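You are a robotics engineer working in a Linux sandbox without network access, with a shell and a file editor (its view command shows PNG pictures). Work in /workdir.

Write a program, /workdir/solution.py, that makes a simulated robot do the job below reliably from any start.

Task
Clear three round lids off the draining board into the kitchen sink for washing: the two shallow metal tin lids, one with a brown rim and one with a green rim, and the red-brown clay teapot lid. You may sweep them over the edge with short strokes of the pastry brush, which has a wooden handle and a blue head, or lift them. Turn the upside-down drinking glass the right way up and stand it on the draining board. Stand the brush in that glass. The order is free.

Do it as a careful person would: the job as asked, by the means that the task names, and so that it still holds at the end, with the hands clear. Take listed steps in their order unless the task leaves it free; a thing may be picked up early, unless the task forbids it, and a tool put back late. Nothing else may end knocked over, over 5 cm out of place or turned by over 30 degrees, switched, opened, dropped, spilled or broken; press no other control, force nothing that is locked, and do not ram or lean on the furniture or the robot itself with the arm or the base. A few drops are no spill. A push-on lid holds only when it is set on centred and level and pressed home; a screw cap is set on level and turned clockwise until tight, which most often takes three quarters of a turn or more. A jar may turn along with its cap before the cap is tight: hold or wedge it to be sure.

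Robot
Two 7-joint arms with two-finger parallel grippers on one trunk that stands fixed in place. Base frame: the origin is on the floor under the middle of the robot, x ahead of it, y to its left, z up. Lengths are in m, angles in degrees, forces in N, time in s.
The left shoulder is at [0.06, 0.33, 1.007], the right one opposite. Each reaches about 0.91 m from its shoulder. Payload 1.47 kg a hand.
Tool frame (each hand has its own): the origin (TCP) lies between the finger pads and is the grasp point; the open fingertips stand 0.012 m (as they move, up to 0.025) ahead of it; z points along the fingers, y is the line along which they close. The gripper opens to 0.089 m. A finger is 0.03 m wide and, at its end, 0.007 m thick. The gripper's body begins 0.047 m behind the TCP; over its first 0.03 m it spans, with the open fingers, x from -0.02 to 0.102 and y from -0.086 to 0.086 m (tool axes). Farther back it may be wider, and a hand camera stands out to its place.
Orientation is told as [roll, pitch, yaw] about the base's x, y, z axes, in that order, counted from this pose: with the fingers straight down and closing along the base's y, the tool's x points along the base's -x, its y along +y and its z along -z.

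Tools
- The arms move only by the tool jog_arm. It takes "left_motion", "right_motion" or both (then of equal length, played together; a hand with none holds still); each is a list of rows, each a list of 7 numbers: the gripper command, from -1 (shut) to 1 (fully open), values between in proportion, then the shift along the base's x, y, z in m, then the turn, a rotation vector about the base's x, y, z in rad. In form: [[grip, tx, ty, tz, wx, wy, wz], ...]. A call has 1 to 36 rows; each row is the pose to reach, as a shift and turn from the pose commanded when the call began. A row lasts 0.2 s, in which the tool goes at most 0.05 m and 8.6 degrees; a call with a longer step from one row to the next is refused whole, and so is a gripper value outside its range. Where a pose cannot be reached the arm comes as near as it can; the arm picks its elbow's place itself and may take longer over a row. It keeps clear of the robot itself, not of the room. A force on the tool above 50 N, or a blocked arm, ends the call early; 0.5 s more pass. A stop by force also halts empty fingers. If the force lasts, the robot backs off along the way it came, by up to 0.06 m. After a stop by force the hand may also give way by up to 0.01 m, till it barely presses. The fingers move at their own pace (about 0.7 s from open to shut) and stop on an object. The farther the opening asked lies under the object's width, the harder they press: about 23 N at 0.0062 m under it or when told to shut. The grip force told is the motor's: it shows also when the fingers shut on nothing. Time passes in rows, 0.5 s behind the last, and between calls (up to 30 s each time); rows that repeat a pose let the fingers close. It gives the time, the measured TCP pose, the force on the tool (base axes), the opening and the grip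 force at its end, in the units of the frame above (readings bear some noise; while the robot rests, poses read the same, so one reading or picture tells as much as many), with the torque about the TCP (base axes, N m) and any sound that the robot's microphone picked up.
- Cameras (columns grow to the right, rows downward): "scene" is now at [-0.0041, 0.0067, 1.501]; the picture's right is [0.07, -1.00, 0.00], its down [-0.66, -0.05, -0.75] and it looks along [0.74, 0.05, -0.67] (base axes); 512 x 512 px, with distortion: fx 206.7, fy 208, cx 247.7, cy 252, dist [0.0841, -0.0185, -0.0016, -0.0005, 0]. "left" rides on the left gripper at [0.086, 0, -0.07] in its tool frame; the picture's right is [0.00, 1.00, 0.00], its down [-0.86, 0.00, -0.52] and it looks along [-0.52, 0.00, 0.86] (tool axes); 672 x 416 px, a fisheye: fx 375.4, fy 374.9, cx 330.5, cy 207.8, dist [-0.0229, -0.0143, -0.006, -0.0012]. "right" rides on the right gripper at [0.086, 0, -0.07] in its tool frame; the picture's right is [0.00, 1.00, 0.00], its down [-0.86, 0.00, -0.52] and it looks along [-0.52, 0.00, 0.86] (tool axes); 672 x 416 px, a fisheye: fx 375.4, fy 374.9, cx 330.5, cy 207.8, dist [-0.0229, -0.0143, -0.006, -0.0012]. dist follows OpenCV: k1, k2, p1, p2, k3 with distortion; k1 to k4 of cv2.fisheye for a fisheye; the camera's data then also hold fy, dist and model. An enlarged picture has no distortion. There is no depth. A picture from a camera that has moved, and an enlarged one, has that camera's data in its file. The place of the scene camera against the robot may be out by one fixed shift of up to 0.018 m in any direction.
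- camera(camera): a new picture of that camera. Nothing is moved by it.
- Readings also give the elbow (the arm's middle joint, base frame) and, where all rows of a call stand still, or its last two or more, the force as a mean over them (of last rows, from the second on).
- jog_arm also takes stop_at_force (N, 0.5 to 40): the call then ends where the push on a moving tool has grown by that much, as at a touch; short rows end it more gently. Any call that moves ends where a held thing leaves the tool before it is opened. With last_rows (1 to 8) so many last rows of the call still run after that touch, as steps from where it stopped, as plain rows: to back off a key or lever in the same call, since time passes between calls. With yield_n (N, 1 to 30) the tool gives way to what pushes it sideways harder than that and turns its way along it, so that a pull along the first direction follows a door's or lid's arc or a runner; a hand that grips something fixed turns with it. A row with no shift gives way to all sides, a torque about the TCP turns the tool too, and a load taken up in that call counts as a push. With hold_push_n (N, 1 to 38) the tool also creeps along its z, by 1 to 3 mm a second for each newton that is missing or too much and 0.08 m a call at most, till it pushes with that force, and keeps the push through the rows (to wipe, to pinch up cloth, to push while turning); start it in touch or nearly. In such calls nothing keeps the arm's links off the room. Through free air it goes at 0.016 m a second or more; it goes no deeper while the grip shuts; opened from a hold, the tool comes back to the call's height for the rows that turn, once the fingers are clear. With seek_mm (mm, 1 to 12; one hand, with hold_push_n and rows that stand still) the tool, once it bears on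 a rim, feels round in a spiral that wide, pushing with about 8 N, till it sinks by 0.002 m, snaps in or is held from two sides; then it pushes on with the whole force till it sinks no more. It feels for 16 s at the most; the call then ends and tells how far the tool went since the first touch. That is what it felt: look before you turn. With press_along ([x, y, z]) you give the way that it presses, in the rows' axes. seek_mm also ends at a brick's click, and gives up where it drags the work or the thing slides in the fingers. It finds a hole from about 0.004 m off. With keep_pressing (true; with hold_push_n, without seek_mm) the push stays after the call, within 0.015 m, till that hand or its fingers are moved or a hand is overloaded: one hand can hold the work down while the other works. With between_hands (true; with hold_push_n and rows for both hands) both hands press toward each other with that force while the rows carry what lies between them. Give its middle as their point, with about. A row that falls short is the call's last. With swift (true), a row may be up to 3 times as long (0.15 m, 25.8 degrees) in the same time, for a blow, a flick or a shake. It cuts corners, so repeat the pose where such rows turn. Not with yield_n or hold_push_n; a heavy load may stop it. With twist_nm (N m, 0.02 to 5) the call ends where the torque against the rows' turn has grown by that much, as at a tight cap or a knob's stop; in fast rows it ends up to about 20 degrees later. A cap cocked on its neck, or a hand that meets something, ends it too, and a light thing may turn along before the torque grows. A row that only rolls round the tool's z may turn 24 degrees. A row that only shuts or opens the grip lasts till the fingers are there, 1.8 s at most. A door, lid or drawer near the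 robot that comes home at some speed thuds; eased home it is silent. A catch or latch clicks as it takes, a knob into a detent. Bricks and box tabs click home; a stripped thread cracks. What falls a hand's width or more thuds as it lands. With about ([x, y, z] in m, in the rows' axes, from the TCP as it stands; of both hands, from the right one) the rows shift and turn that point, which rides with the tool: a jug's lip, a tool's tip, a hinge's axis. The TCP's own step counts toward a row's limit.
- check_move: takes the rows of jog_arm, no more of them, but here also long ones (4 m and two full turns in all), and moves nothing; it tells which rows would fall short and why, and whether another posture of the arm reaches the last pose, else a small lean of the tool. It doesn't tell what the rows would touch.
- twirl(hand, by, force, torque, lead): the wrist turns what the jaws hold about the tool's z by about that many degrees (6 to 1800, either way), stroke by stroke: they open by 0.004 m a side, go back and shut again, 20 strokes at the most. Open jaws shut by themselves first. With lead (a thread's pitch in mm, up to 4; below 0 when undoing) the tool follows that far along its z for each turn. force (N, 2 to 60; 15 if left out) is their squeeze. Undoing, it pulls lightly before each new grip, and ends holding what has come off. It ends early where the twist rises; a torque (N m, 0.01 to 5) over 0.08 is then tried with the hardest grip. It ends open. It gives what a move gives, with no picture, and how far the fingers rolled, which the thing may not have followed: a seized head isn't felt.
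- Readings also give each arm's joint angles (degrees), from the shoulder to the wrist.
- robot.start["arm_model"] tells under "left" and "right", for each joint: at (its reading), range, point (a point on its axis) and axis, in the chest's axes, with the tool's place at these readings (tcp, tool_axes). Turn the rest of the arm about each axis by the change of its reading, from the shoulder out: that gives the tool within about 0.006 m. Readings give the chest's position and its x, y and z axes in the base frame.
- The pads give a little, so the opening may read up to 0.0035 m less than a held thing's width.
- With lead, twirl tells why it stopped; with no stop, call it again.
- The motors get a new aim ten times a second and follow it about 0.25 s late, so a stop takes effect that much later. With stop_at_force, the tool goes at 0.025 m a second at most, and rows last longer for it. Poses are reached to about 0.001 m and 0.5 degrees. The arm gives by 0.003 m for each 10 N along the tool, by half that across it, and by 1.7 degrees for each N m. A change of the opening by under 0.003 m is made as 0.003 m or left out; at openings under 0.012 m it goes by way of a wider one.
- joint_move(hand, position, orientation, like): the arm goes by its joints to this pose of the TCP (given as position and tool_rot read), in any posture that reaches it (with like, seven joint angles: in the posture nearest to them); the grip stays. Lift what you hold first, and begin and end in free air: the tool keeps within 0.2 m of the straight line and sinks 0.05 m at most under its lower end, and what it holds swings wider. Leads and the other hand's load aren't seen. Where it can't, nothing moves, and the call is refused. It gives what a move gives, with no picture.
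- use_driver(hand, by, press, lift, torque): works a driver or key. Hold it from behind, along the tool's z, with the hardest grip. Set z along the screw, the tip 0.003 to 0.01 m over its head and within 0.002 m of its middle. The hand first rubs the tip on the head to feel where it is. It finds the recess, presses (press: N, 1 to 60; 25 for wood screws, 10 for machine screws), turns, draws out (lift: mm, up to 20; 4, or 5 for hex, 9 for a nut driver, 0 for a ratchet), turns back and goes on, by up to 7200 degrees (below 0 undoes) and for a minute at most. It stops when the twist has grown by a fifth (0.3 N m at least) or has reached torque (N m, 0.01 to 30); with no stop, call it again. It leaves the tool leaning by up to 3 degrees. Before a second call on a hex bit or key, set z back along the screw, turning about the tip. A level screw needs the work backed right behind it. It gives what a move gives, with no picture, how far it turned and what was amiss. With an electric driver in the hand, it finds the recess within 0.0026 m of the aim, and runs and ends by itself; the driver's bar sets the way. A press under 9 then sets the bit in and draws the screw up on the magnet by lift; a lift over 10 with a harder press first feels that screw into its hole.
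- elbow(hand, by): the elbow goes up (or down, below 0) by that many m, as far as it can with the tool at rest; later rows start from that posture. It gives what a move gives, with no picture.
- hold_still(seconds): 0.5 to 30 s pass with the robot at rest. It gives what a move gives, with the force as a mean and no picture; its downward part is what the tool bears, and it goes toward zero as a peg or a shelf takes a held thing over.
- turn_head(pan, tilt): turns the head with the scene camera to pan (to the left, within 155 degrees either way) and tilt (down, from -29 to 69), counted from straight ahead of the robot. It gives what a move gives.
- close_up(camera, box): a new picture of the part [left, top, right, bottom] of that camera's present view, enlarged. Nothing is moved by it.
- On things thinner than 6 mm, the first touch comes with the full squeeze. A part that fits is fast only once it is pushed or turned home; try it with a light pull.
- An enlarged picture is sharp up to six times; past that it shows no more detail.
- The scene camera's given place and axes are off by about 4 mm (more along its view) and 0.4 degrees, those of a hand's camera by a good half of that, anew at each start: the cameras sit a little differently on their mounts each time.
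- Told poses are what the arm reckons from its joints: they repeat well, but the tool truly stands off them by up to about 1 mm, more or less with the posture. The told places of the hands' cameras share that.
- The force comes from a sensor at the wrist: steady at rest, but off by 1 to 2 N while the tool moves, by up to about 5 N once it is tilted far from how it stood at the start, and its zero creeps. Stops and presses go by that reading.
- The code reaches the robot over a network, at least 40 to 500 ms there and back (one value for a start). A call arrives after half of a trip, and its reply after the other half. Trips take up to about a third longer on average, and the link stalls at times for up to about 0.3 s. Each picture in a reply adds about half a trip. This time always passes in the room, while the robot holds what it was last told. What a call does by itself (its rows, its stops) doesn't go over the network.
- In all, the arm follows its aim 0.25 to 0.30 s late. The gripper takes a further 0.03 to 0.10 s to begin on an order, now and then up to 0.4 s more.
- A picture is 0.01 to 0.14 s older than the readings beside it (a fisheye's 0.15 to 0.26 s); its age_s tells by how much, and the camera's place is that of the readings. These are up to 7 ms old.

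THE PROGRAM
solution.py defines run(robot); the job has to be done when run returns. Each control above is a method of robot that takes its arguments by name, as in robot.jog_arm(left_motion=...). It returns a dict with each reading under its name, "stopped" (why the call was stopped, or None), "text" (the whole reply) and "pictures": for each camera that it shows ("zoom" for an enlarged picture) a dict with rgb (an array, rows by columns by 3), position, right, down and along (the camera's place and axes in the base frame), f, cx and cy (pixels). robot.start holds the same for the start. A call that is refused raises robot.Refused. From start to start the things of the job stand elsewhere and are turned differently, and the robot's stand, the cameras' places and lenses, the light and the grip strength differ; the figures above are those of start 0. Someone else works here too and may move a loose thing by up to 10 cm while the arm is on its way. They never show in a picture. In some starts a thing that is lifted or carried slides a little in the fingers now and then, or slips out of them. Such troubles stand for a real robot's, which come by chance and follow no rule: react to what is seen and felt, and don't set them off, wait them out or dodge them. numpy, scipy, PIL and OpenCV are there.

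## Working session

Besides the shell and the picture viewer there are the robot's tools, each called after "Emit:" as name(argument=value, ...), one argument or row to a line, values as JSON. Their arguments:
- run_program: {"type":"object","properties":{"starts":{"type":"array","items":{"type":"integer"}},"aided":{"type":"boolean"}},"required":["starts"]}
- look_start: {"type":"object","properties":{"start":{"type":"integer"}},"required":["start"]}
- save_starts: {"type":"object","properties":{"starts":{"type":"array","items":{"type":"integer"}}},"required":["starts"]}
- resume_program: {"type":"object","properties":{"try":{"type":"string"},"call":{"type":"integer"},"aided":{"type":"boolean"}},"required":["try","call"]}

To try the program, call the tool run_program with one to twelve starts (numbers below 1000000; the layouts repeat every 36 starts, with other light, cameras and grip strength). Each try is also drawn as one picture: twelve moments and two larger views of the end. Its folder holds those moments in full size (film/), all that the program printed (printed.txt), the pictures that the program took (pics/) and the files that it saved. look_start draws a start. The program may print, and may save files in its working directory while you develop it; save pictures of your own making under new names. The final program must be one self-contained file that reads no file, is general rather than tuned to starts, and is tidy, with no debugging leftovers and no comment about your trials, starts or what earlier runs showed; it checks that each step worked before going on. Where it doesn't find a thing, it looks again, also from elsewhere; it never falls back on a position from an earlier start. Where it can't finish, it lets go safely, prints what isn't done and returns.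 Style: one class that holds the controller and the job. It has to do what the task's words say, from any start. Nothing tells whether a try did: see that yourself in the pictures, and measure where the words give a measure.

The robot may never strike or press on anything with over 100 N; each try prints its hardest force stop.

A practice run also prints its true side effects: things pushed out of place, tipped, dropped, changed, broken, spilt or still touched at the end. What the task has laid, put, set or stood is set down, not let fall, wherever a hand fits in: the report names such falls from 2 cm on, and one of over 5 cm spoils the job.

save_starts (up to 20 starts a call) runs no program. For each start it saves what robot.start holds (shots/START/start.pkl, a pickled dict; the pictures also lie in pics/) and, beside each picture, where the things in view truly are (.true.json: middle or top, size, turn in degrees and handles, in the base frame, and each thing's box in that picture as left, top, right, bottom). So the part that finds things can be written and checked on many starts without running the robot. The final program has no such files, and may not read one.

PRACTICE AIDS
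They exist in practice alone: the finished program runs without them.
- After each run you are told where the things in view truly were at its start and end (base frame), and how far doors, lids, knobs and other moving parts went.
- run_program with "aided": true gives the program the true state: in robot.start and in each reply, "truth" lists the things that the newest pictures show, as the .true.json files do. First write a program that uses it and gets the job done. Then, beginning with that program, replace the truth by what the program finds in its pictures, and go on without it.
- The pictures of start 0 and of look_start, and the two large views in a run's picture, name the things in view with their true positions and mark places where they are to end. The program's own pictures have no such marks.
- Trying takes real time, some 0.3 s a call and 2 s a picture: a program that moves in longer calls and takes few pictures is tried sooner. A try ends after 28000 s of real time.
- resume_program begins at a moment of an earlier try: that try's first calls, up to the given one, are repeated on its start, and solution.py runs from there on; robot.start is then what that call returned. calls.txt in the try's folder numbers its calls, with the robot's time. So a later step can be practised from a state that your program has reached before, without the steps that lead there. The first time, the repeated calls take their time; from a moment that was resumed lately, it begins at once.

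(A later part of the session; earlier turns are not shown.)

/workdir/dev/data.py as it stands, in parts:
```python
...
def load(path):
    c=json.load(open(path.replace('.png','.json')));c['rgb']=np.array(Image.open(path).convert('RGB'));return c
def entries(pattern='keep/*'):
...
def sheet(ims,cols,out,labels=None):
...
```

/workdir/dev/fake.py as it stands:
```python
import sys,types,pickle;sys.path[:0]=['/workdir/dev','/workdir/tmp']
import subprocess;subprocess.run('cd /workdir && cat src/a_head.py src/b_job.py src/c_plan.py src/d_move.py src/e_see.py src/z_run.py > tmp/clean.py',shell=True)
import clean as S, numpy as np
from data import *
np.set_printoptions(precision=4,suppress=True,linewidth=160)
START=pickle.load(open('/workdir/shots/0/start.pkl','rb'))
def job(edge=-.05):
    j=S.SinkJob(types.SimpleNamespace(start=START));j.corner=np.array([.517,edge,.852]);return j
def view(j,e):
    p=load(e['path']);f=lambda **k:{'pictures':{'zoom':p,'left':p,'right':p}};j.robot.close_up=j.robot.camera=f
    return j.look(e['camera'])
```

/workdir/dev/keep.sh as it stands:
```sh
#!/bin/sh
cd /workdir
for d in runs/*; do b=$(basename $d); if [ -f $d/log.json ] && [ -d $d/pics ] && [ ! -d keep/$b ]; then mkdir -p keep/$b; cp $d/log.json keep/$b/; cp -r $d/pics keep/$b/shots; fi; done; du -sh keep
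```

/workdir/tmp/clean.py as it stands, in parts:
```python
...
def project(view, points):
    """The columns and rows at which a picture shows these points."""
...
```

Emit:
run_program(
  starts=[41,42,48,49,50,51,52,53,54,55,56,93],
)

```text
start 41: the program ran to its end; ended at 349 s after 151 calls; force stops 0; side effects: none; picture: runs/016_start41/film.png
truly, at the start (base frame, m): coffee bean tin lid middle [0.588, 0.049, 0.858], turned -161.0 degrees; kitchen sink middle [0.775, -0.27, 0.746], turned -90.0 degrees; ground coffee tin lid middle [0.623, 0.223, 0.858], turned 47.0 degrees; teapot lid middle [0.759, 0.059, 0.867], turned -13.0 degrees; drinking glass middle [0.83, 0.255, 0.902], turned -90.0 degrees; draining board top [0.66, 0.13, 0.852], turned -90.0 degrees; pastry brush middle [0.605, 0.331, 0.857], turned 6.0 degrees
truly, at the end (base frame, m): coffee bean tin lid middle [0.694, -0.287, 0.689], turned 155.0 degrees; kitchen sink middle [0.775, -0.27, 0.746], turned -90.0 degrees; ground coffee tin lid middle [0.717, -0.393, 0.689], turned 32.0 degrees; teapot lid middle [0.719, -0.157, 0.698], turned -40.0 degrees; drinking glass middle [0.647, 0.128, 0.902], turned -63.0 degrees; draining board top [0.66, 0.13, 0.852], turned -90.0 degrees; pastry brush middle [0.662, 0.097, 0.96], turned 113.0 degrees; microwave door middle [0.631, -0.822, 1.046], turned to 0.0 degrees (shut 0.0, open 95.0); gas stove knob middle [0.59, 0.512, 0.736], turned to 0.0 degrees (shut 0.0, open 150.0)
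truly, parts that move: gas stove knob turns from 0 (shut) to 150 (open) degrees: 0 at the start, 0 to 0 on the way, 0 at the end; microwave door turns from 0 (shut) to 95 (open) degrees: 0 at the start, 0 to 0 on the way, 0 at the end; sink unit cutlery drawer slides from 0 (shut) to 389 (open) mm: 0 at the start, 0 to 0 on the way, 0 at the end; sink unit cupboard left door turns from 0 (shut) to 100 (open) degrees: 0 at the start, 0 to 0 on the way, 0 at the end; cold water tap turns from 0 (shut) to 120 (open) degrees: 0 at the start, 0 to 0 on the way, 0 at the end; hot water tap turns from 0 (shut) to 120 (open) degrees: 0 at the start, 0 to 0 on the way, 0 at the end; sink unit cupboard right door turns from 0 (shut) to 100 (open) degrees: 0 at the start, 0 to 0 on the way, 0 at the end; gas cock turns from 0 (shut) to 90 (open) degrees: 0 at the start, 0 to 0 on the way, 0 at the end
Starting again from a new look: the right hand did not get there (stopped in row 19 (right hand): the held thing left the tool; the commanded pose is now the measured one).
Starting again from a new look: the left hand did not get there (stopped in row 8 (left hand): the held thing left the tool; the commanded pose is now the measured one).
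Starting again from a new look: the right hand missed the teapot lid.
Done: the lids are in the sink and the brush stands in the upright glass.

start 42: the program ran to its end; ended at 330 s after 154 calls; force stops 0; side effects: none; picture: runs/016_start42/film.png
truly, at the start (base frame, m): coffee bean tin lid middle [0.564, -0.007, 0.858], turned -77.0 degrees; kitchen sink middle [0.775, -0.32, 0.746], turned -90.0 degrees; ground coffee tin lid middle [0.56, 0.153, 0.858], turned -109.0 degrees; teapot lid middle [0.683, 0.012, 0.867], turned 30.0 degrees; drinking glass middle [0.83, 0.205, 0.902], turned -90.0 degrees; draining board top [0.66, 0.08, 0.852], turned -90.0 degrees; pastry brush middle [0.661, 0.199, 0.858], turned 81.0 degrees
truly, at the end (base frame, m): coffee bean tin lid middle [0.728, -0.439, 0.689], turned -122.0 degrees; kitchen sink middle [0.775, -0.32, 0.746], turned -90.0 degrees; ground coffee tin lid middle [0.728, -0.21, 0.689], turned -145.0 degrees; teapot lid middle [0.726, -0.326, 0.698], turned 46.0 degrees; drinking glass middle [0.677, 0.036, 0.902], turned -69.0 degrees; draining board top [0.66, 0.08, 0.852], turned -90.0 degrees; pastry brush middle [0.691, 0.005, 0.961], turned 113.0 degrees; gas stove knob middle [0.59, 0.462, 0.736], turned to 0.0 degrees (shut 0.0, open 150.0); kettle lid middle [0.658, 0.769, 0.905], turned to -0.0 degrees (shut 0.0, open 82.0); frying pan middle [0.71, 0.545, 0.843], turned 170.0 degrees
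truly, parts that move: gas stove knob turns from 0 (shut) to 150 (open) degrees: 0 at the start, 0 to 0 on the way, 0 at the end; kettle lid turns from 0 (shut) to 82 (open) degrees: -0 at the start, -0 to -0 on the way, -0 at the end; sink unit cutlery drawer slides from 0 (shut) to 389 (open) mm: 0 at the start, 0 to 0 on the way, 0 at the end; sink unit cupboard left door turns from 0 (shut) to 100 (open) degrees: 0 at the start, 0 to 0 on the way, 0 at the end; cold water tap turns from 0 (shut) to 120 (open) degrees: 0 at the start, 0 to 0 on the way, 0 at the end; hot water tap turns from 0 (shut) to 120 (open) degrees: 0 at the start, 0 to 0 on the way, 0 at the end; sink unit cupboard right door turns from 0 (shut) to 100 (open) degrees: 0 at the start, 0 to 0 on the way, 0 at the end; gas cock turns from 0 (shut) to 90 (open) degrees: 0 at the start, 0 to 0 on the way, 0 at the end
Starting again from a new look: the right hand missed the tin lid.
Done: the lids are in the sink and the brush stands in the upright glass.

start 48: the program ran to its end; ended at 298 s after 134 calls; force stops 0; side effects: none; picture: runs/016_start48/film.png
truly, at the start (base frame, m): coffee bean tin lid middle [0.63, 0.017, 0.858], turned 50.0 degrees; kitchen sink middle [0.775, -0.32, 0.746], turned -90.0 degrees; ground coffee tin lid middle [0.594, 0.145, 0.858], turned -158.0 degrees; teapot lid middle [0.767, 0.079, 0.867], turned -178.0 degrees; drinking glass middle [0.83, 0.205, 0.902], turned -90.0 degrees; draining board top [0.66, 0.08, 0.852], turned -90.0 degrees; pastry brush middle [0.6, 0.236, 0.857], turned -178.0 degrees
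truly, at the end (base frame, m): coffee bean tin lid middle [0.727, -0.439, 0.689], turned 13.0 degrees; kitchen sink middle [0.775, -0.32, 0.746], turned -90.0 degrees; ground coffee tin lid middle [0.725, -0.323, 0.689], turned 161.0 degrees; teapot lid middle [0.727, -0.207, 0.698], turned 150.0 degrees; drinking glass middle [0.655, 0.038, 0.902], turned -74.0 degrees; draining board top [0.66, 0.08, 0.852], turned -90.0 degrees; pastry brush middle [0.668, 0.007, 0.956], turned 116.0 degrees; gas stove knob middle [0.59, 0.462, 0.736], turned to 0.0 degrees (shut 0.0, open 150.0); kettle lid middle [0.658, 0.769, 0.905], turned to -0.0 degrees (shut 0.0, open 82.0); frying pan middle [0.71, 0.545, 0.843], turned 170.0 degrees
truly, parts that move: gas stove knob turns from 0 (shut) to 150 (open) degrees: 0 at the start, 0 to 0 on the way, 0 at the end; kettle lid turns from 0 (shut) to 82 (open) degrees: -0 at the start, -0 to -0 on the way, -0 at the end; sink unit cutlery drawer slides from 0 (shut) to 389 (open) mm: 0 at the start, 0 to 0 on the way, 0 at the end; cold water tap turns from 0 (shut) to 120 (open) degrees: 0 at the start, 0 to 0 on the way, 0 at the end; microwave door turns from 0 (shut) to 95 (open) degrees: 0 at the start, 0 to 0 on the way, 0 at the end; hot water tap turns from 0 (shut) to 120 (open) degrees: 0 at the start, 0 to 0 on the way, 0 at the end; sink unit cupboard right door turns from 0 (shut) to 100 (open) degrees: 0 at the start, 0 to 0 on the way, 0 at the end; sink unit cupboard left door turns from 0 (shut) to 100 (open) degrees: 0 at the start, 0 to 0 on the way, 0 at the end
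Done: the lids are in the sink and the brush stands in the upright glass.

start 49: the program ran to its end; ended at 310 s after 148 calls; force stops 0; side effects: none; picture: runs/016_start49/film.png
truly, at the start (base frame, m): coffee bean tin lid middle [0.647, 0.038, 0.858], turned 21.0 degrees; kitchen sink middle [0.775, -0.32, 0.746], turned -90.0 degrees; ground coffee tin lid middle [0.577, 0.176, 0.858], turned 76.0 degrees; teapot lid middle [0.765, 0.08, 0.867], turned -2.0 degrees; drinking glass middle [0.83, 0.205, 0.902], turned -90.0 degrees; draining board top [0.66, 0.08, 0.852], turned -90.0 degrees; pastry brush middle [0.794, 0.308, 0.858], turned 14.0 degrees
truly, at the end (base frame, m): coffee bean tin lid middle [0.723, -0.437, 0.689], turned -17.0 degrees; kitchen sink middle [0.775, -0.32, 0.746], turned -90.0 degrees; ground coffee tin lid middle [0.722, -0.323, 0.689], turned 38.0 degrees; teapot lid middle [0.722, -0.207, 0.698], turned -34.0 degrees; drinking glass middle [0.651, 0.077, 0.902], turned -72.0 degrees; draining board top [0.66, 0.08, 0.852], turned -90.0 degrees; pastry brush middle [0.665, 0.048, 0.956], turned 117.0 degrees; gas stove knob middle [0.59, 0.462, 0.736], turned to 0.0 degrees (shut 0.0, open 150.0); kettle lid middle [0.658, 0.769, 0.905], turned to -0.0 degrees (shut 0.0, open 82.0); frying pan middle [0.71, 0.545, 0.843], turned 170.0 degrees
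truly, parts that move: gas stove knob turns from 0 (shut) to 150 (open) degrees: 0 at the start, 0 to 0 on the way, 0 at the end; kettle lid turns from 0 (shut) to 82 (open) degrees: -0 at the start, -0 to -0 on the way, -0 at the end; sink unit cutlery drawer slides from 0 (shut) to 389 (open) mm: 0 at the start, 0 to 0 on the way, 0 at the end; cold water tap turns from 0 (shut) to 120 (open) degrees: 0 at the start, 0 to 0 on the way, 0 at the end; microwave door turns from 0 (shut) to 95 (open) degrees: 0 at the start, 0 to 0 on the way, 0 at the end; sink unit cupboard right door turns from 0 (shut) to 100 (open) degrees: 0 at the start, 0 to 0 on the way, 0 at the end; hot water tap turns from 0 (shut) to 120 (open) degrees: 0 at the start, 0 to 0 on the way, 0 at the end; sink unit cupboard left door turns from 0 (shut) to 100 (open) degrees: 0 at the start, 0 to 0 on the way, 0 at the end
Starting again from a new look: the right hand did not get there (stopped in row 3 (right hand): the held thing left the tool; the commanded pose is now the measured one).
Done: the lids are in the sink and the brush stands in the upright glass.

start 50: the program ran to its end; ended at 368 s after 164 calls; force stops 0; side effects: none; picture: runs/016_start50/film.png
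truly, at the start (base frame, m): coffee bean tin lid middle [0.572, 0.066, 0.858], turned 58.0 degrees; kitchen sink middle [0.775, -0.27, 0.746], turned -90.0 degrees; ground coffee tin lid middle [0.592, 0.226, 0.858], turned 66.0 degrees; teapot lid middle [0.721, 0.157, 0.867], turned -38.0 degrees; drinking glass middle [0.83, 0.255, 0.902], turned -90.0 degrees; draining board top [0.66, 0.13, 0.852], turned -90.0 degrees; pastry brush middle [0.67, 0.39, 0.857], turned 166.0 degrees
truly, at the end (base frame, m): coffee bean tin lid middle [0.726, -0.39, 0.689], turned 16.0 degrees; kitchen sink middle [0.775, -0.27, 0.746], turned -90.0 degrees; ground coffee tin lid middle [0.725, -0.276, 0.689], turned 27.0 degrees; teapot lid middle [0.725, -0.16, 0.698], turned -70.0 degrees; drinking glass middle [0.659, 0.123, 0.902], turned -59.0 degrees; draining board top [0.66, 0.13, 0.852], turned -90.0 degrees; pastry brush middle [0.673, 0.094, 0.956], turned 116.0 degrees; microwave door middle [0.631, -0.822, 1.046], turned to 0.0 degrees (shut 0.0, open 95.0); gas stove knob middle [0.59, 0.512, 0.736], turned to 0.0 degrees (shut 0.0, open 150.0)
truly, parts that move: gas stove knob turns from 0 (shut) to 150 (open) degrees: 0 at the start, 0 to 0 on the way, 0 at the end; microwave door turns from 0 (shut) to 95 (open) degrees: 0 at the start, 0 to 0 on the way, 0 at the end; sink unit cutlery drawer slides from 0 (shut) to 389 (open) mm: 0 at the start, 0 to 0 on the way, 0 at the end; sink unit cupboard left door turns from 0 (shut) to 100 (open) degrees: 0 at the start, 0 to 0 on the way, 0 at the end; cold water tap turns from 0 (shut) to 120 (open) degrees: 0 at the start, 0 to 0 on the way, 0 at the end; hot water tap turns from 0 (shut) to 120 (open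) degrees: 0 at the start, 0 to 0 on the way, 0 at the end; sink unit cupboard right door turns from 0 (shut) to 100 (open) degrees: 0 at the start, 0 to 0 on the way, 0 at the end; gas cock turns from 0 (shut) to 90 (open) degrees: 0 at the start, 0 to 0 on the way, 0 at the end
Starting again from a new look: the right hand did not get there (stopped in row 3 (right hand): the held thing left the tool; the commanded pose is now the measured one).
Done: the lids are in the sink and the brush stands in the upright glass.

start 51: the program ran to its end; ended at 295 s after 132 calls; force stops 0; side effects: none; picture: runs/016_start51/film.png
truly, at the start (base frame, m): coffee bean tin lid middle [0.557, 0.026, 0.858], turned 127.0 degrees; kitchen sink middle [0.775, -0.32, 0.746], turned -90.0 degrees; ground coffee tin lid middle [0.579, 0.176, 0.858], turned 174.0 degrees; teapot lid middle [0.717, 0.051, 0.867], turned 107.0 degrees; drinking glass middle [0.83, 0.205, 0.902], turned -90.0 degrees; draining board top [0.66, 0.08, 0.852], turned -90.0 degrees; pastry brush middle [0.712, 0.254, 0.858], turned -105.0 degrees
truly, at the end (base frame, m): coffee bean tin lid middle [0.724, -0.439, 0.689], turned 82.0 degrees; kitchen sink middle [0.775, -0.32, 0.746], turned -90.0 degrees; ground coffee tin lid middle [0.711, -0.312, 0.689], turned 114.0 degrees; teapot lid middle [0.725, -0.209, 0.698], turned 88.0 degrees; drinking glass middle [0.626, 0.035, 0.902], turned -75.0 degrees; draining board top [0.66, 0.08, 0.852], turned -90.0 degrees; pastry brush middle [0.641, 0.006, 0.956], turned 116.0 degrees; gas stove knob middle [0.59, 0.462, 0.736], turned to 0.0 degrees (shut 0.0, open 150.0); kettle lid middle [0.658, 0.769, 0.905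], turned to -0.0 degrees (shut 0.0, open 82.0); frying pan middle [0.71, 0.545, 0.843], turned 170.0 degrees
truly, parts that move: gas stove knob turns from 0 (shut) to 150 (open) degrees: 0 at the start, 0 to 0 on the way, 0 at the end; kettle lid turns from 0 (shut) to 82 (open) degrees: -0 at the start, -0 to -0 on the way, -0 at the end; sink unit cutlery drawer slides from 0 (shut) to 389 (open) mm: 0 at the start, 0 to 0 on the way, 0 at the end; sink unit cupboard left door turns from 0 (shut) to 100 (open) degrees: 0 at the start, 0 to 0 on the way, 0 at the end; cold water tap turns from 0 (shut) to 120 (open) degrees: 0 at the start, 0 to 0 on the way, 0 at the end; microwave door turns from 0 (shut) to 95 (open) degrees: 0 at the start, 0 to 0 on the way, 0 at the end; hot water tap turns from 0 (shut) to 120 (open) degrees: 0 at the start, 0 to 0 on the way, 0 at the end; sink unit cupboard right door turns from 0 (shut) to 100 (open) degrees: 0 at the start, 0 to 0 on the way, 0 at the end
Done: the lids are in the sink and the brush stands in the upright glass.

start 52: the program ran to its end; ended at 269 s after 118 calls; force stops 0; side effects: none; picture: runs/016_start52/film.png
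truly, at the start (base frame, m): coffee bean tin lid middle [0.551, -0.018, 0.858], turned 91.0 degrees; kitchen sink middle [0.775, -0.32, 0.746], turned -90.0 degrees; ground coffee tin lid middle [0.556, 0.141, 0.858], turned 6.0 degrees; teapot lid middle [0.759, 0.018, 0.867], turned 18.0 degrees; drinking glass middle [0.83, 0.205, 0.902], turned -90.0 degrees; draining board top [0.66, 0.08, 0.852], turned -90.0 degrees; pastry brush middle [0.742, 0.324, 0.857], turned 28.0 degrees
truly, at the end (base frame, m): coffee bean tin lid middle [0.721, -0.436, 0.689], turned 51.0 degrees; kitchen sink middle [0.775, -0.32, 0.746], turned -90.0 degrees; ground coffee tin lid middle [0.721, -0.321, 0.689], turned -37.0 degrees; teapot lid middle [0.725, -0.205, 0.698], turned 2.0 degrees; drinking glass middle [0.645, 0.076, 0.902], turned -67.0 degrees; draining board top [0.66, 0.08, 0.852], turned -90.0 degrees; pastry brush middle [0.657, 0.045, 0.955], turned 110.0 degrees; gas stove knob middle [0.59, 0.462, 0.736], turned to 0.0 degrees (shut 0.0, open 150.0); kettle lid middle [0.658, 0.769, 0.905], turned to -0.0 degrees (shut 0.0, open 82.0); frying pan middle [0.71, 0.545, 0.843], turned 170.0 degrees
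truly, parts that move: gas stove knob turns from 0 (shut) to 150 (open) degrees: 0 at the start, 0 to 0 on the way, 0 at the end; kettle lid turns from 0 (shut) to 82 (open) degrees: -0 at the start, -0 to -0 on the way, -0 at the end; sink unit cutlery drawer slides from 0 (shut) to 389 (open) mm: 0 at the start, 0 to 0 on the way, 0 at the end; sink unit cupboard left door turns from 0 (shut) to 100 (open) degrees: 0 at the start, 0 to 0 on the way, 0 at the end; cold water tap turns from 0 (shut) to 120 (open) degrees: 0 at the start, 0 to 0 on the way, 0 at the end; microwave door turns from 0 (shut) to 95 (open) degrees: 0 at the start, 0 to 0 on the way, 0 at the end; hot water tap turns from 0 (shut) to 120 (open) degrees: 0 at the start, 0 to 0 on the way, 0 at the end; sink unit cupboard right door turns from 0 (shut) to 100 (open) degrees: 0 at the start, 0 to 0 on the way, 0 at the end
Done: the lids are in the sink and the brush stands in the upright glass.

start 53: the program ran to its end; ended at 350 s after 158 calls; force stops 0; side effects: none; picture: runs/016_start53/film.png
truly, at the start (base frame, m): coffee bean tin lid middle [0.587, 0.007, 0.858], turned 141.0 degrees; kitchen sink middle [0.775, -0.32, 0.746], turned -90.0 degrees; ground coffee tin lid middle [0.552, 0.146, 0.858], turned 110.0 degrees; teapot lid middle [0.766, 0.018, 0.867], turned 144.0 degrees; drinking glass middle [0.83, 0.205, 0.902], turned -90.0 degrees; draining board top [0.66, 0.08, 0.852], turned -90.0 degrees; pastry brush middle [0.843, 0.31, 0.857], turned 176.0 degrees
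truly, at the end (base frame, m): coffee bean tin lid middle [0.729, -0.437, 0.689], turned 104.0 degrees; kitchen sink middle [0.775, -0.32, 0.746], turned -90.0 degrees; ground coffee tin lid middle [0.728, -0.322, 0.689], turned 64.0 degrees; teapot lid middle [0.728, -0.205, 0.698], turned 118.0 degrees; drinking glass middle [0.654, 0.079, 0.902], turned -75.0 degrees; draining board top [0.66, 0.08, 0.852], turned -90.0 degrees; pastry brush middle [0.667, 0.049, 0.956], turned 115.0 degrees; gas stove knob middle [0.59, 0.462, 0.736], turned to 0.0 degrees (shut 0.0, open 150.0); frying pan middle [0.71, 0.545, 0.843], turned 170.0 degrees; kettle lid middle [0.658, 0.769, 0.905], turned to -0.0 degrees (shut 0.0, open 82.0)
truly, parts that move: gas stove knob turns from 0 (shut) to 150 (open) degrees: 0 at the start, 0 to 0 on the way, 0 at the end; kettle lid turns from 0 (shut) to 82 (open) degrees: -0 at the start, -0 to -0 on the way, -0 at the end; sink unit cutlery drawer slides from 0 (shut) to 389 (open) mm: 0 at the start, 0 to 0 on the way, 0 at the end; sink unit cupboard left door turns from 0 (shut) to 100 (open) degrees: 0 at the start, 0 to 0 on the way, 0 at the end; cold water tap turns from 0 (shut) to 120 (open) degrees: 0 at the start, 0 to 0 on the way, 0 at the end; microwave door turns from 0 (shut) to 95 (open) degrees: 0 at the start, 0 to 0 on the way, 0 at the end; hot water tap turns from 0 (shut) to 120 (open) degrees: 0 at the start, 0 to 0 on the way, 0 at the end; sink unit cupboard right door turns from 0 (shut) to 100 (open) degrees: 0 at the start, 0 to 0 on the way, 0 at the end
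Starting again from a new look: the glass is no longer where it was.
Done: the lids are in the sink and the brush stands in the upright glass.

start 54: the program ran to its end; ended at 260 s after 134 calls; force stops 0; side effects: none; picture: runs/016_start54/film.png
truly, at the start (base frame, m): coffee bean tin lid middle [0.6, 0.03, 0.858], turned -90.0 degrees; kitchen sink middle [0.775, -0.32, 0.746], turned -90.0 degrees; ground coffee tin lid middle [0.566, 0.158, 0.858], turned 152.0 degrees; teapot lid middle [0.729, 0.089, 0.867], turned 132.0 degrees; drinking glass middle [0.83, 0.205, 0.902], turned -90.0 degrees; draining board top [0.66, 0.08, 0.852], turned -90.0 degrees; pastry brush middle [0.618, 0.291, 0.858], turned -167.0 degrees
truly, at the end (base frame, m): coffee bean tin lid middle [0.721, -0.437, 0.689], turned -140.0 degrees; kitchen sink middle [0.775, -0.32, 0.746], turned -90.0 degrees; ground coffee tin lid middle [0.72, -0.323, 0.689], turned 104.0 degrees; teapot lid middle [0.716, -0.207, 0.698], turned 101.0 degrees; drinking glass middle [0.648, 0.079, 0.902], turned -76.0 degrees; draining board top [0.66, 0.08, 0.852], turned -90.0 degrees; pastry brush middle [0.664, 0.048, 0.962], turned 112.0 degrees; gas stove knob middle [0.59, 0.462, 0.736], turned to 0.0 degrees (shut 0.0, open 150.0); kettle lid middle [0.658, 0.769, 0.905], turned to -0.0 degrees (shut 0.0, open 82.0); frying pan middle [0.71, 0.545, 0.843], turned 170.0 degrees
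truly, parts that move: gas stove knob turns from 0 (shut) to 150 (open) degrees: 0 at the start, 0 to 0 on the way, 0 at the end; kettle lid turns from 0 (shut) to 82 (open) degrees: -0 at the start, -0 to -0 on the way, -0 at the end; sink unit cutlery drawer slides from 0 (shut) to 389 (open) mm: 0 at the start, 0 to 0 on the way, 0 at the end; cold water tap turns from 0 (shut) to 120 (open) degrees: 0 at the start, 0 to 0 on the way, 0 at the end; microwave door turns from 0 (shut) to 95 (open) degrees: 0 at the start, 0 to 0 on the way, 0 at the end; hot water tap turns from 0 (shut) to 120 (open) degrees: 0 at the start, 0 to 0 on the way, 0 at the end; sink unit cupboard right door turns from 0 (shut) to 100 (open) degrees: 0 at the start, 0 to 0 on the way, 0 at the end; sink unit cupboard left door turns from 0 (shut) to 100 (open) degrees: 0 at the start, 0 to 0 on the way, 0 at the end
Done: the lids are in the sink and the brush stands in the upright glass.

start 55: the program ran to its end; ended at 290 s after 151 calls; force stops 0; side effects: none; picture: runs/016_start55/film.png
truly, at the start (base frame, m): coffee bean tin lid middle [0.617, 0.061, 0.858], turned 142.0 degrees; kitchen sink middle [0.775, -0.27, 0.746], turned -90.0 degrees; ground coffee tin lid middle [0.558, 0.201, 0.858], turned 104.0 degrees; teapot lid middle [0.732, 0.068, 0.867], turned -2.0 degrees; drinking glass middle [0.83, 0.255, 0.902], turned -90.0 degrees; draining board top [0.66, 0.13, 0.852], turned -90.0 degrees; pastry brush middle [0.739, 0.248, 0.858], turned 81.0 degrees
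truly, at the end (base frame, m): coffee bean tin lid middle [0.725, -0.385, 0.689], turned 107.0 degrees; kitchen sink middle [0.775, -0.27, 0.746], turned -90.0 degrees; ground coffee tin lid middle [0.721, -0.27, 0.689], turned 27.0 degrees; teapot lid middle [0.723, -0.156, 0.698], turned -26.0 degrees; drinking glass middle [0.627, 0.088, 0.902], turned -58.0 degrees; draining board top [0.66, 0.13, 0.852], turned -90.0 degrees; pastry brush middle [0.639, 0.055, 0.962], turned 106.0 degrees; microwave door middle [0.631, -0.822, 1.046], turned to 0.0 degrees (shut 0.0, open 95.0); gas stove knob middle [0.59, 0.512, 0.736], turned to 0.0 degrees (shut 0.0, open 150.0)
truly, parts that move: gas stove knob turns from 0 (shut) to 150 (open) degrees: 0 at the start, 0 to 0 on the way, 0 at the end; microwave door turns from 0 (shut) to 95 (open) degrees: 0 at the start, 0 to 0 on the way, 0 at the end; sink unit cutlery drawer slides from 0 (shut) to 389 (open) mm: 0 at the start, 0 to 0 on the way, 0 at the end; cold water tap turns from 0 (shut) to 120 (open) degrees: 0 at the start, 0 to 0 on the way, 0 at the end; hot water tap turns from 0 (shut) to 120 (open) degrees: 0 at the start, 0 to 0 on the way, 0 at the end; sink unit cupboard right door turns from 0 (shut) to 100 (open) degrees: 0 at the start, 0 to 0 on the way, 0 at the end; sink unit cupboard left door turns from 0 (shut) to 100 (open) degrees: 0 at the start, 0 to 0 on the way, 0 at the end; gas cock turns from 0 (shut) to 90 (open) degrees: 0 at the start, 0 to 0 on the way, 0 at the end
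Done: the lids are in the sink and the brush stands in the upright glass.

start 56: the program ran to its end; ended at 311 s after 146 calls; force stops 0; side effects: none; picture: runs/016_start56/film.png
truly, at the start (base frame, m): coffee bean tin lid middle [0.586, 0.028, 0.858], turned -93.0 degrees; kitchen sink middle [0.775, -0.32, 0.746], turned -90.0 degrees; ground coffee tin lid middle [0.566, 0.146, 0.858], turned -3.0 degrees; teapot lid middle [0.683, 0.172, 0.867], turned -178.0 degrees; drinking glass middle [0.83, 0.205, 0.902], turned -90.0 degrees; draining board top [0.66, 0.08, 0.852], turned -90.0 degrees; pastry brush middle [0.601, 0.354, 0.856], turned 171.0 degrees
truly, at the end (base frame, m): coffee bean tin lid middle [0.726, -0.438, 0.689], turned -121.0 degrees; kitchen sink middle [0.775, -0.32, 0.746], turned -90.0 degrees; ground coffee tin lid middle [0.726, -0.322, 0.689], turned -52.0 degrees; teapot lid middle [0.725, -0.207, 0.698], turned 143.0 degrees; drinking glass middle [0.657, 0.081, 0.902], turned -76.0 degrees; draining board top [0.66, 0.08, 0.852], turned -90.0 degrees; pastry brush middle [0.672, 0.052, 0.956], turned 117.0 degrees; gas stove knob middle [0.59, 0.462, 0.736], turned to 0.0 degrees (shut 0.0, open 150.0); kettle lid middle [0.658, 0.769, 0.905], turned to -0.0 degrees (shut 0.0, open 82.0); frying pan middle [0.71, 0.545, 0.843], turned 170.0 degrees
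truly, parts that move: gas stove knob turns from 0 (shut) to 150 (open) degrees: 0 at the start, 0 to 0 on the way, 0 at the end; kettle lid turns from 0 (shut) to 82 (open) degrees: -0 at the start, -0 to -0 on the way, -0 at the end; sink unit cutlery drawer slides from 0 (shut) to 389 (open) mm: 0 at the start, 0 to 0 on the way, 0 at the end; cold water tap turns from 0 (shut) to 120 (open) degrees: 0 at the start, 0 to 0 on the way, 0 at the end; microwave door turns from 0 (shut) to 95 (open) degrees: 0 at the start, 0 to 0 on the way, 0 at the end; hot water tap turns from 0 (shut) to 120 (open) degrees: 0 at the start, 0 to 0 on the way, 0 at the end; sink unit cupboard right door turns from 0 (shut) to 100 (open) degrees: 0 at the start, 0 to 0 on the way, 0 at the end; sink unit cupboard left door turns from 0 (shut) to 100 (open) degrees: 0 at the start, 0 to 0 on the way, 0 at the end
Starting again from a new look: the left hand missed the teapot lid.
Done: the lids are in the sink and the brush stands in the upright glass.

start 93: the program ran to its end; ended at 307 s after 149 calls; force stops 0; side effects: none; picture: runs/016_start93/film.png
truly, at the start (base frame, m): coffee bean tin lid middle [0.586, 0.052, 0.858], turned 148.0 degrees; kitchen sink middle [0.775, -0.27, 0.746], turned -90.0 degrees; ground coffee tin lid middle [0.66, 0.209, 0.858], turned 57.0 degrees; teapot lid middle [0.714, 0.031, 0.867], turned -85.0 degrees; drinking glass middle [0.83, 0.255, 0.902], turned -90.0 degrees; draining board top [0.66, 0.13, 0.852], turned -90.0 degrees; pastry brush middle [0.752, 0.382, 0.857], turned 29.0 degrees
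truly, at the end (base frame, m): coffee bean tin lid middle [0.727, -0.383, 0.689], turned 104.0 degrees; kitchen sink middle [0.775, -0.27, 0.746], turned -90.0 degrees; ground coffee tin lid middle [0.727, -0.153, 0.689], turned 23.0 degrees; teapot lid middle [0.726, -0.268, 0.698], turned -110.0 degrees; drinking glass middle [0.655, 0.133, 0.902], turned -69.0 degrees; draining board top [0.66, 0.13, 0.852], turned -90.0 degrees; pastry brush middle [0.679, 0.11, 0.956], turned 134.0 degrees; microwave door middle [0.631, -0.822, 1.046], turned to 0.0 degrees (shut 0.0, open 95.0); gas stove knob middle [0.59, 0.512, 0.736], turned to 0.0 degrees (shut 0.0, open 150.0)
truly, parts that move: gas stove knob turns from 0 (shut) to 150 (open) degrees: 0 at the start, 0 to 0 on the way, 0 at the end; microwave door turns from 0 (shut) to 95 (open) degrees: 0 at the start, 0 to 0 on the way, 0 at the end; sink unit cutlery drawer slides from 0 (shut) to 389 (open) mm: 0 at the start, 0 to 0 on the way, 0 at the end; sink unit cupboard left door turns from 0 (shut) to 100 (open) degrees: 0 at the start, 0 to 0 on the way, 0 at the end; cold water tap turns from 0 (shut) to 120 (open) degrees: 0 at the start, 0 to 0 on the way, 0 at the end; hot water tap turns from 0 (shut) to 120 (open) degrees: 0 at the start, 0 to 0 on the way, 0 at the end; sink unit cupboard right door turns from 0 (shut) to 100 (open) degrees: 0 at the start, 0 to 0 on the way, 0 at the end; gas cock turns from 0 (shut) to 90 (open) degrees: 0 at the start, 0 to 0 on the way, 0 at the end
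Starting again from a new look: the right hand missed the tin lid.
Done: the lids are in the sink and the brush stands in the upright glass.
```

```bash
cd /workdir && sh dev/keep.sh; grep -B9 -A6 "held thing left the tool; the commanded pose is now the measured one" runs/016_start41/trace.txt | cut -c1-200
```

```text
194M	keep
    25.7 r n19 [0.6108, 0.0195, 0.9458] [0.1, 0.2, -144.3] F[0.3, 0.2, -0.4] T[-0.02, 0.03, 0.0] w0.0296 q[18, 41, 24, 65, -16, 77, 4]   
   see 5 right tin [([0.59, 0.051, 0.852], [0.0], 0.8)]
plan_lid tin [0.59   0.0512 0.852 ] right lean 0 final True napp 1 nway 3 0.1s
    27.6 r n1 [0.6129, 0.0198, 0.9459] [-0.2, -0.3, -144.3] F[0.0, 0.2, 0.1] T[-0.02, 0.0, -0.01] w0.03 q[18, 42, 24, 63, -16, 78, 4]   
    29.1 r n3 [0.6123, 0.0199, 0.9096] [0.1, 0.2, -144.2] F[0.2, 0.2, -0.1] T[-0.03, 0.03, 0.0] w0.0296 q[18, 42, 23, 69, -16, 72, 5]   
    32.6 r n12 [0.6123, 0.0195, 0.88] [0.0, 0.2, -144.2] F[0.1, 0.1, 0.7] T[0.0, 0.04, 0.0] w0.03 q[18, 43, 23, 72, -17, 68, 5] stopped in row 12 (right hand): TOUCH along as   
    33.8 r n1 [0.6123, 0.0209, 0.881] [-0.2, -0.3, -144.2] F[0.3, 0.1, 0.0] T[-0.01, 0.04, 0.0] w0.03 q[18, 44, 23, 71, -16, 69, 5]   
    35.6 r n2 [0.6125, 0.0206, 0.881] [-0.2, -0.2, -144.2] F[0.4, 0.0, -0.1] T[0.01, 0.04, 0.0] w0.0028 q[18, 44, 23, 71, -16, 69, 5]   
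    37.2 r n3 [0.613, 0.0198, 0.9303] [0.0, 0.1, -144.2] F[0.0, 0.0, -0.6] T[-0.02, -0.01, -0.01] w0.0028 q[18, 42, 23, 66, -16, 75, 4]   
    41.9 r n23 [0.7058, -0.3814, 0.9308] [0.1, 0.0, 179.0] F[0.1, 0.1, 0.1] T[-0.01, 0.01, -0.01] w0.0 q[-10, 38, 9, 69, -6, 73, 0] stopped in row 19 (right hand): the held thing left the tool; the co
Starting again from a new look: the right hand did not get there (stopped in row 19 (right hand): the held thing left the tool; the commanded pose is now the measured one).
    43.6 r n2 [0.7059, -0.3814, 0.9312] [0.1, 0.0, 179.0] F[-0.1, 0.1, -0.1] T[-0.01, -0.01, -0.01] w0.03 q[-10, 38, 9, 69, -6, 73, 0]   
    45.1 r n3 [0.7061, -0.3815, 0.99] [0.1, 0.0, 179.0] F[0.2, 0.0, -0.2] T[0.0, 0.04, 0.0] w0.03 q[-10, 38, 9, 59, -6, 83, -1]   
    46.7 r n3 [0.6562, -0.377, 1.0497] [0.1, 0.0, 178.9] F[0.1, 0.0, 0.0] T[0.01, 0.01, 0.0] w0.03 q[-11, 26, 10, 69, -4, 85, -1]   
   see 6 scene teapot [([0.758, 0.059, 0.852], [0.0], 0.68)]
   see 6 scene tin [([0.623, 0.224, 0.852], [0.0], 0.87)]
   see 6 scene glass [([0.833, 0.257, 0.852], [-0.0, -0.0, -1.0], 0.71)]
--
    70.2 l n18 [0.7509, 0.0621, 0.9566] [-0.1, 19.8, 158.7] F[0.1, -0.1, 0.3] T[0.03, 0.04, 0.0] w0.0376 q[12, 43, 16, 65, -14, 54, 6]   
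   see 8 left teapot [([0.76, 0.059, 0.852], [0.0], 0.85)]
plan_lid teapot [0.76   0.0588 0.852 ] left lean 20 final False napp 1 nway 3 0.0s
    72.2 l n1 [0.7518, 0.0617, 0.9559] [0.1, 20.4, 158.8] F[-0.2, -0.1, 0.1] T[0.03, 0.0, 0.0] w0.0376 q[12, 43, 16, 65, -13, 53, 6]   
    73.8 l n3 [0.7521, 0.0624, 0.9213] [-0.1, 19.9, 158.7] F[-0.2, -0.2, 0.8] T[0.06, 0.01, -0.01] w0.0376 q[12, 44, 15, 68, -14, 49, 7]   
    77.4 l n12 [0.7526, 0.0616, 0.8925] [0.0, 19.9, 158.7] F[-0.3, 0.1, 1.5] T[0.01, 0.04, -0.01] w0.0376 q[12, 46, 15, 70, -14, 46, 7] stopped in row 12 (left hand): TOUCH along as t  
    78.6 l n1 [0.7525, 0.0614, 0.8952] [0.0, 19.9, 159.2] F[0.0, -0.2, 0.2] T[0.04, 0.02, -0.01] w0.0376 q[12, 46, 14, 70, -14, 46, 8]   
    80.4 l n2 [0.7526, 0.0614, 0.8951] [-0.1, 19.9, 159.2] F[-0.3, 0.0, 0.3] T[0.01, -0.01, -0.02] w0.0176 q[12, 46, 14, 70, -14, 46, 8]   
    82.1 l n3 [0.7512, 0.0616, 0.9418] [0.4, 20.1, 158.9] F[0.5, -0.1, -0.2] T[0.03, 0.08, -0.02] w0.0176 q[11, 43, 16, 67, -13, 51, 6]   
    84.3 l n8 [0.6139, 0.0933, 0.9408] [0.0, 20.2, 156.6] F[0.1, 0.4, 0.0] T[-0.04, 0.01, -0.03] w0.0 q[5, 14, 19, 111, -8, 35, 5] stopped in row 8 (left hand): the held thing left the tool; the comma
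Starting again from a new look: the left hand did not get there (stopped in row 8 (left hand): the held thing left the tool; the commanded pose is now the measured one).
    86.1 l n2 [0.6138, 0.0933, 0.9408] [0.0, 20.1, 156.5] F[0.1, -0.2, 0.1] T[0.05, 0.02, 0.0] w0.038 q[5, 15, 19, 111, -8, 35, 5]   
    87.5 l n2 [0.6133, 0.0929, 0.9913] [0.0, 20.1, 156.5] F[-0.3, -0.1, -0.3] T[0.02, -0.06, 0.0] w0.038 q[5, 11, 20, 106, -6, 43, 3]   
    89.1 l n3 [0.5674, 0.1128, 1.0516] [0.0, 20.1, 156.6] F[0.1, 0.0, -0.2] T[0.01, 0.01, -0.02] w0.038 q[3, -1, 20, 111, 1, 50, -1]   
   see 9 scene teapot [([0.649, 0.081, 0.852], [0.0], 0.7)]
   see 9 scene tin [([0.624, 0.224, 0.852], [0.0], 0.87)]
   see 9 scene glass [([0.833, 0.257, 0.852], [-0.0, -0.0, -1.0], 0.71)]
```

View /workdir/runs/016_start55/film.png

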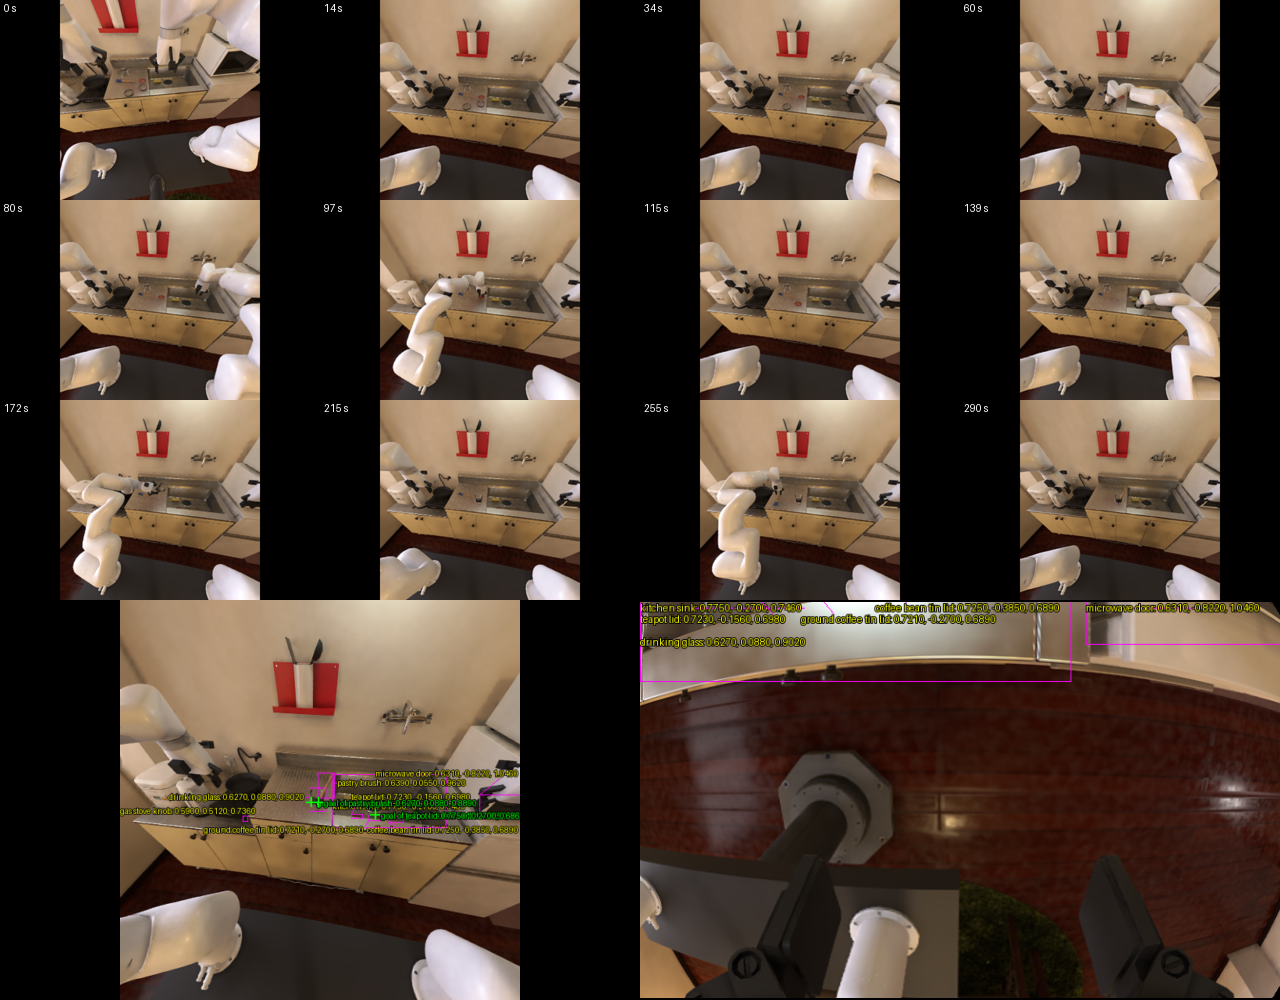

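```bash
cd /workdir && python - <<'EOF'
import sys;sys.path.insert(0,'dev')
from data import *
import cv2
sys.path.insert(0,'tmp')
from fake import S
E=entries('keep/016_*');ims=[];lab=[]
for r in ('41','42','48','52','54','55'):
    e=[e for e in E if e['run'].endswith(r)][-1];v=load(e['path'])
    g=[f for f in e['found'] if f['kind']=='glass'][0]
    c=np.array(S.project(dict(v,position=np.array(v['position'])+e['error']),np.array([g['at']])+(0,0,.09))).ravel().astype(int)
    h=130;im=v['rgb'][max(c[1]-h,0):c[1]+h,max(c[0]-h,0):c[0]+h];ims.append(cv2.resize(im,None,fx=1.5,fy=1.5));lab.append(r)
sheet(ims,3,'tmp/m.png',lab)
EOF
tail -22 runs/016_start55/trace.txt | cut -c1-170; tail -16 runs/016_start48/trace.txt | cut -c1-170
```

```text
   255.0 l n3 [0.7075, 0.3299, 0.9064] [-0.3, -0.1, -180.0] F[0.2, 0.0, 0.3] T[-0.01, 0.03, 0.0] w0.0417 q[-5, 39, 7, 72, -5, 69, 3]   
   258.4 l n12 [0.7077, 0.3297, 0.8736] [0.2, 0.0, -180.0] F[0.4, 0.2, 0.9] T[0.02, 0.07, -0.01] w0.0417 q[-5, 40, 7, 75, -5, 65, 3] stopped in row 12 (left hand): TOUCH 
   259.1 l n1 [0.7066, 0.3298, 0.8774] [0.2, 0.0, -180.0] F[0.0, 0.0, -0.1] T[-0.02, -0.01, -0.01] w0.0417 q[-5, 40, 7, 75, -5, 65, 3]   
   260.7 l n2 [0.7071, 0.3294, 0.878] [-0.1, -0.1, -180.0] F[0.1, 0.1, 0.4] T[0.01, 0.05, -0.02] w0.0171 q[-5, 40, 7, 75, -5, 65, 3]   
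   261.9 l n3 [0.7073, 0.329, 0.9258] [0.0, 0.1, -179.9] F[0.3, 0.0, -0.4] T[-0.01, 0.01, -0.01] w0.0171 q[-5, 38, 7, 70, -5, 72, 3]   
   263.2 l n4 [0.7072, 0.3295, 0.9954] [0.0, 0.0, -180.0] F[0.4, 0.0, -0.6] T[-0.01, 0.02, -0.02] w0.0171 q[-4, 38, 7, 59, -4, 83, 2]   
   270.4 l n33 [0.6501, 0.2109, 1.0952] [-138.9, 89.6, -29.1] F[0.6, -0.3, -1.3] T[-0.12, -0.05, -0.07] w0.0171 q[-36, 18, 29, 109, 89, 76, -126]   
   271.8 l n4 [0.6191, 0.1496, 1.1344] [12.5, 90.0, 122.5] F[0.5, -0.3, -1.3] T[-0.12, -0.06, -0.06] w0.0171 q[-34, 7, 32, 116, 96, 73, -123]   
   272.8 l n2 [0.6197, 0.1108, 1.1353] [-11.8, 90.0, 98.3] F[0.4, -0.5, -1.3] T[-0.11, -0.05, -0.03] w0.0171 q[-31, 7, 34, 115, 99, 68, -124]   
   see 21 scene glass [([0.628, 0.088, 0.852], [0.0, 0.0, 1.0], 0.92)]
   tip_in_hand [-0.1562 -0.      0.0185] (array([-0.158 , -0.    ,  0.0183]),) [ 0.0013  0.0045 -0.0022] [0.5192 0.0005 0.852 ]
   273.7 l n1 [0.6198, 0.1088, 1.1258] [11.1, 90.0, 121.1] F[0.6, -0.3, -1.3] T[-0.13, -0.04, -0.07] w0.0171 q[-30, 8, 34, 116, 99, 68, -126]   
   280.0 l n31 [0.6207, 0.1089, 1.0221] [-73.1, 90.0, 37.1] F[0.9, -0.6, -0.4] T[-0.15, -0.1, -0.04] w0.0171 q[-30, 20, 35, 119, 99, 66, -140] stopped in row 29 (left han
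   see 22 scene glass [([0.628, 0.088, 0.852], [0.0, 0.0, 1.0], 0.92)]
   282.7 l n10 [0.6335, 0.0734, 1.0274] [-0.3, 75.8, 109.9] F[0.6, -0.4, -1.3] T[-0.11, -0.04, -0.07] w0.0171 q[-23, 17, 35, 113, 90, 51, -126]   
   284.1 l n2 [0.6335, 0.0733, 1.0271] [-0.3, 75.9, 109.9] F[0.6, -0.5, -0.8] T[-0.11, -0.03, -0.07] w0.0596 q[-23, 17, 35, 113, 90, 51, -126]   
   285.9 l n6 [0.6089, 0.1394, 1.0471] [-0.2, 75.9, 110.0] F[0.5, -0.5, -0.8] T[-0.1, -0.04, -0.05] w0.0596 q[-30, 8, 32, 119, 87, 62, -124]   
   287.1 l n3 [0.5619, 0.156, 1.0804] [-0.3, 75.8, 110.1] F[0.8, -0.4, -0.7] T[-0.08, -0.01, -0.09] w0.0596 q[-33, -4, 29, 127, 88, 70, -121]   
   see 23 scene teapot []
   see 23 scene tin []
   see 23 scene glass [([0.63, 0.09, 0.852], [0.0, 0.0, 1.0], 0.92)]
Done: the lids are in the sink and the brush stands in the upright glass.
   274.1 l n34 [0.6841, 0.158, 1.0947] [168.4, 89.6, -81.7] F[-0.1, 0.6, 0.4] T[0.14, 0.05, -0.03] w0.0175 q[-17, 22, 15, 102, 95, 73, -125]   
   275.7 l n4 [0.6528, 0.098, 1.1351] [12.4, 90.0, 122.2] F[-0.2, 0.5, 0.5] T[0.16, 0.05, -0.03] w0.0175 q[-13, 13, 18, 108, 99, 67, -123]   
   277.0 l n2 [0.6544, 0.0588, 1.135] [16.7, 90.0, 126.9] F[0.0, 0.5, 0.6] T[0.16, 0.06, -0.03] w0.0175 q[-10, 14, 20, 106, 102, 62, -124]   
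   see 19 scene glass [([0.662, 0.036, 0.852], [0.0, 0.0, 1.0], 0.89)]
   tip_in_hand [-0.1547  0.      0.0231] (array([-0.158 ,  0.    ,  0.0183]),) [-0.0042 -0.0006  0.006 ] [ 0.5212 -0.0508  0.852 ]
   278.5 l n1 [0.6523, 0.0607, 1.1229] [30.0, 89.9, 140.2] F[-0.3, 0.1, 0.6] T[0.15, 0.06, 0.02] w0.0175 q[-10, 14, 20, 108, 102, 63, -125]   
   284.7 l n30 [0.6526, 0.0609, 1.0242] [20.7, 90.0, 130.9] F[-0.3, 0.4, 1.6] T[0.14, 0.03, 0.0] w0.0175 q[-10, 23, 19, 111, 105, 65, -138] stopped in row 27 (left hand):
   see 20 scene glass [([0.662, 0.037, 0.852], [0.0, 0.0, 1.0], 0.89)]
   288.8 l n10 [0.6651, 0.0253, 1.0295] [0.0, 75.8, 110.3] F[-0.6, 0.0, 0.3] T[0.11, 0.01, 0.07] w0.0175 q[-2, 22, 19, 104, 93, 49, -123]   
   290.4 l n2 [0.6652, 0.0253, 1.0296] [-0.1, 75.8, 110.3] F[-0.5, -0.2, 0.7] T[0.11, 0.02, 0.07] w0.0604 q[-2, 22, 19, 104, 93, 49, -123]   
   292.7 l n6 [0.6409, 0.0914, 1.0499] [-0.1, 75.8, 110.3] F[-0.6, -0.1, 0.7] T[0.12, 0.01, 0.06] w0.0604 q[-8, 14, 16, 112, 91, 57, -122]   
   294.2 l n3 [0.5943, 0.11, 1.0812] [-0.1, 75.8, 110.3] F[-0.5, 0.0, 1.2] T[0.15, 0.05, 0.06] w0.0604 q[-10, 2, 15, 121, 90, 62, -120]   
   see 21 scene teapot []
   see 21 scene tin []
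   see 21 scene glass [([0.663, 0.037, 0.852], [0.0, 0.0, 1.0], 0.89)]
Done: the lids are in the sink and the brush stands in the upright glass.
```

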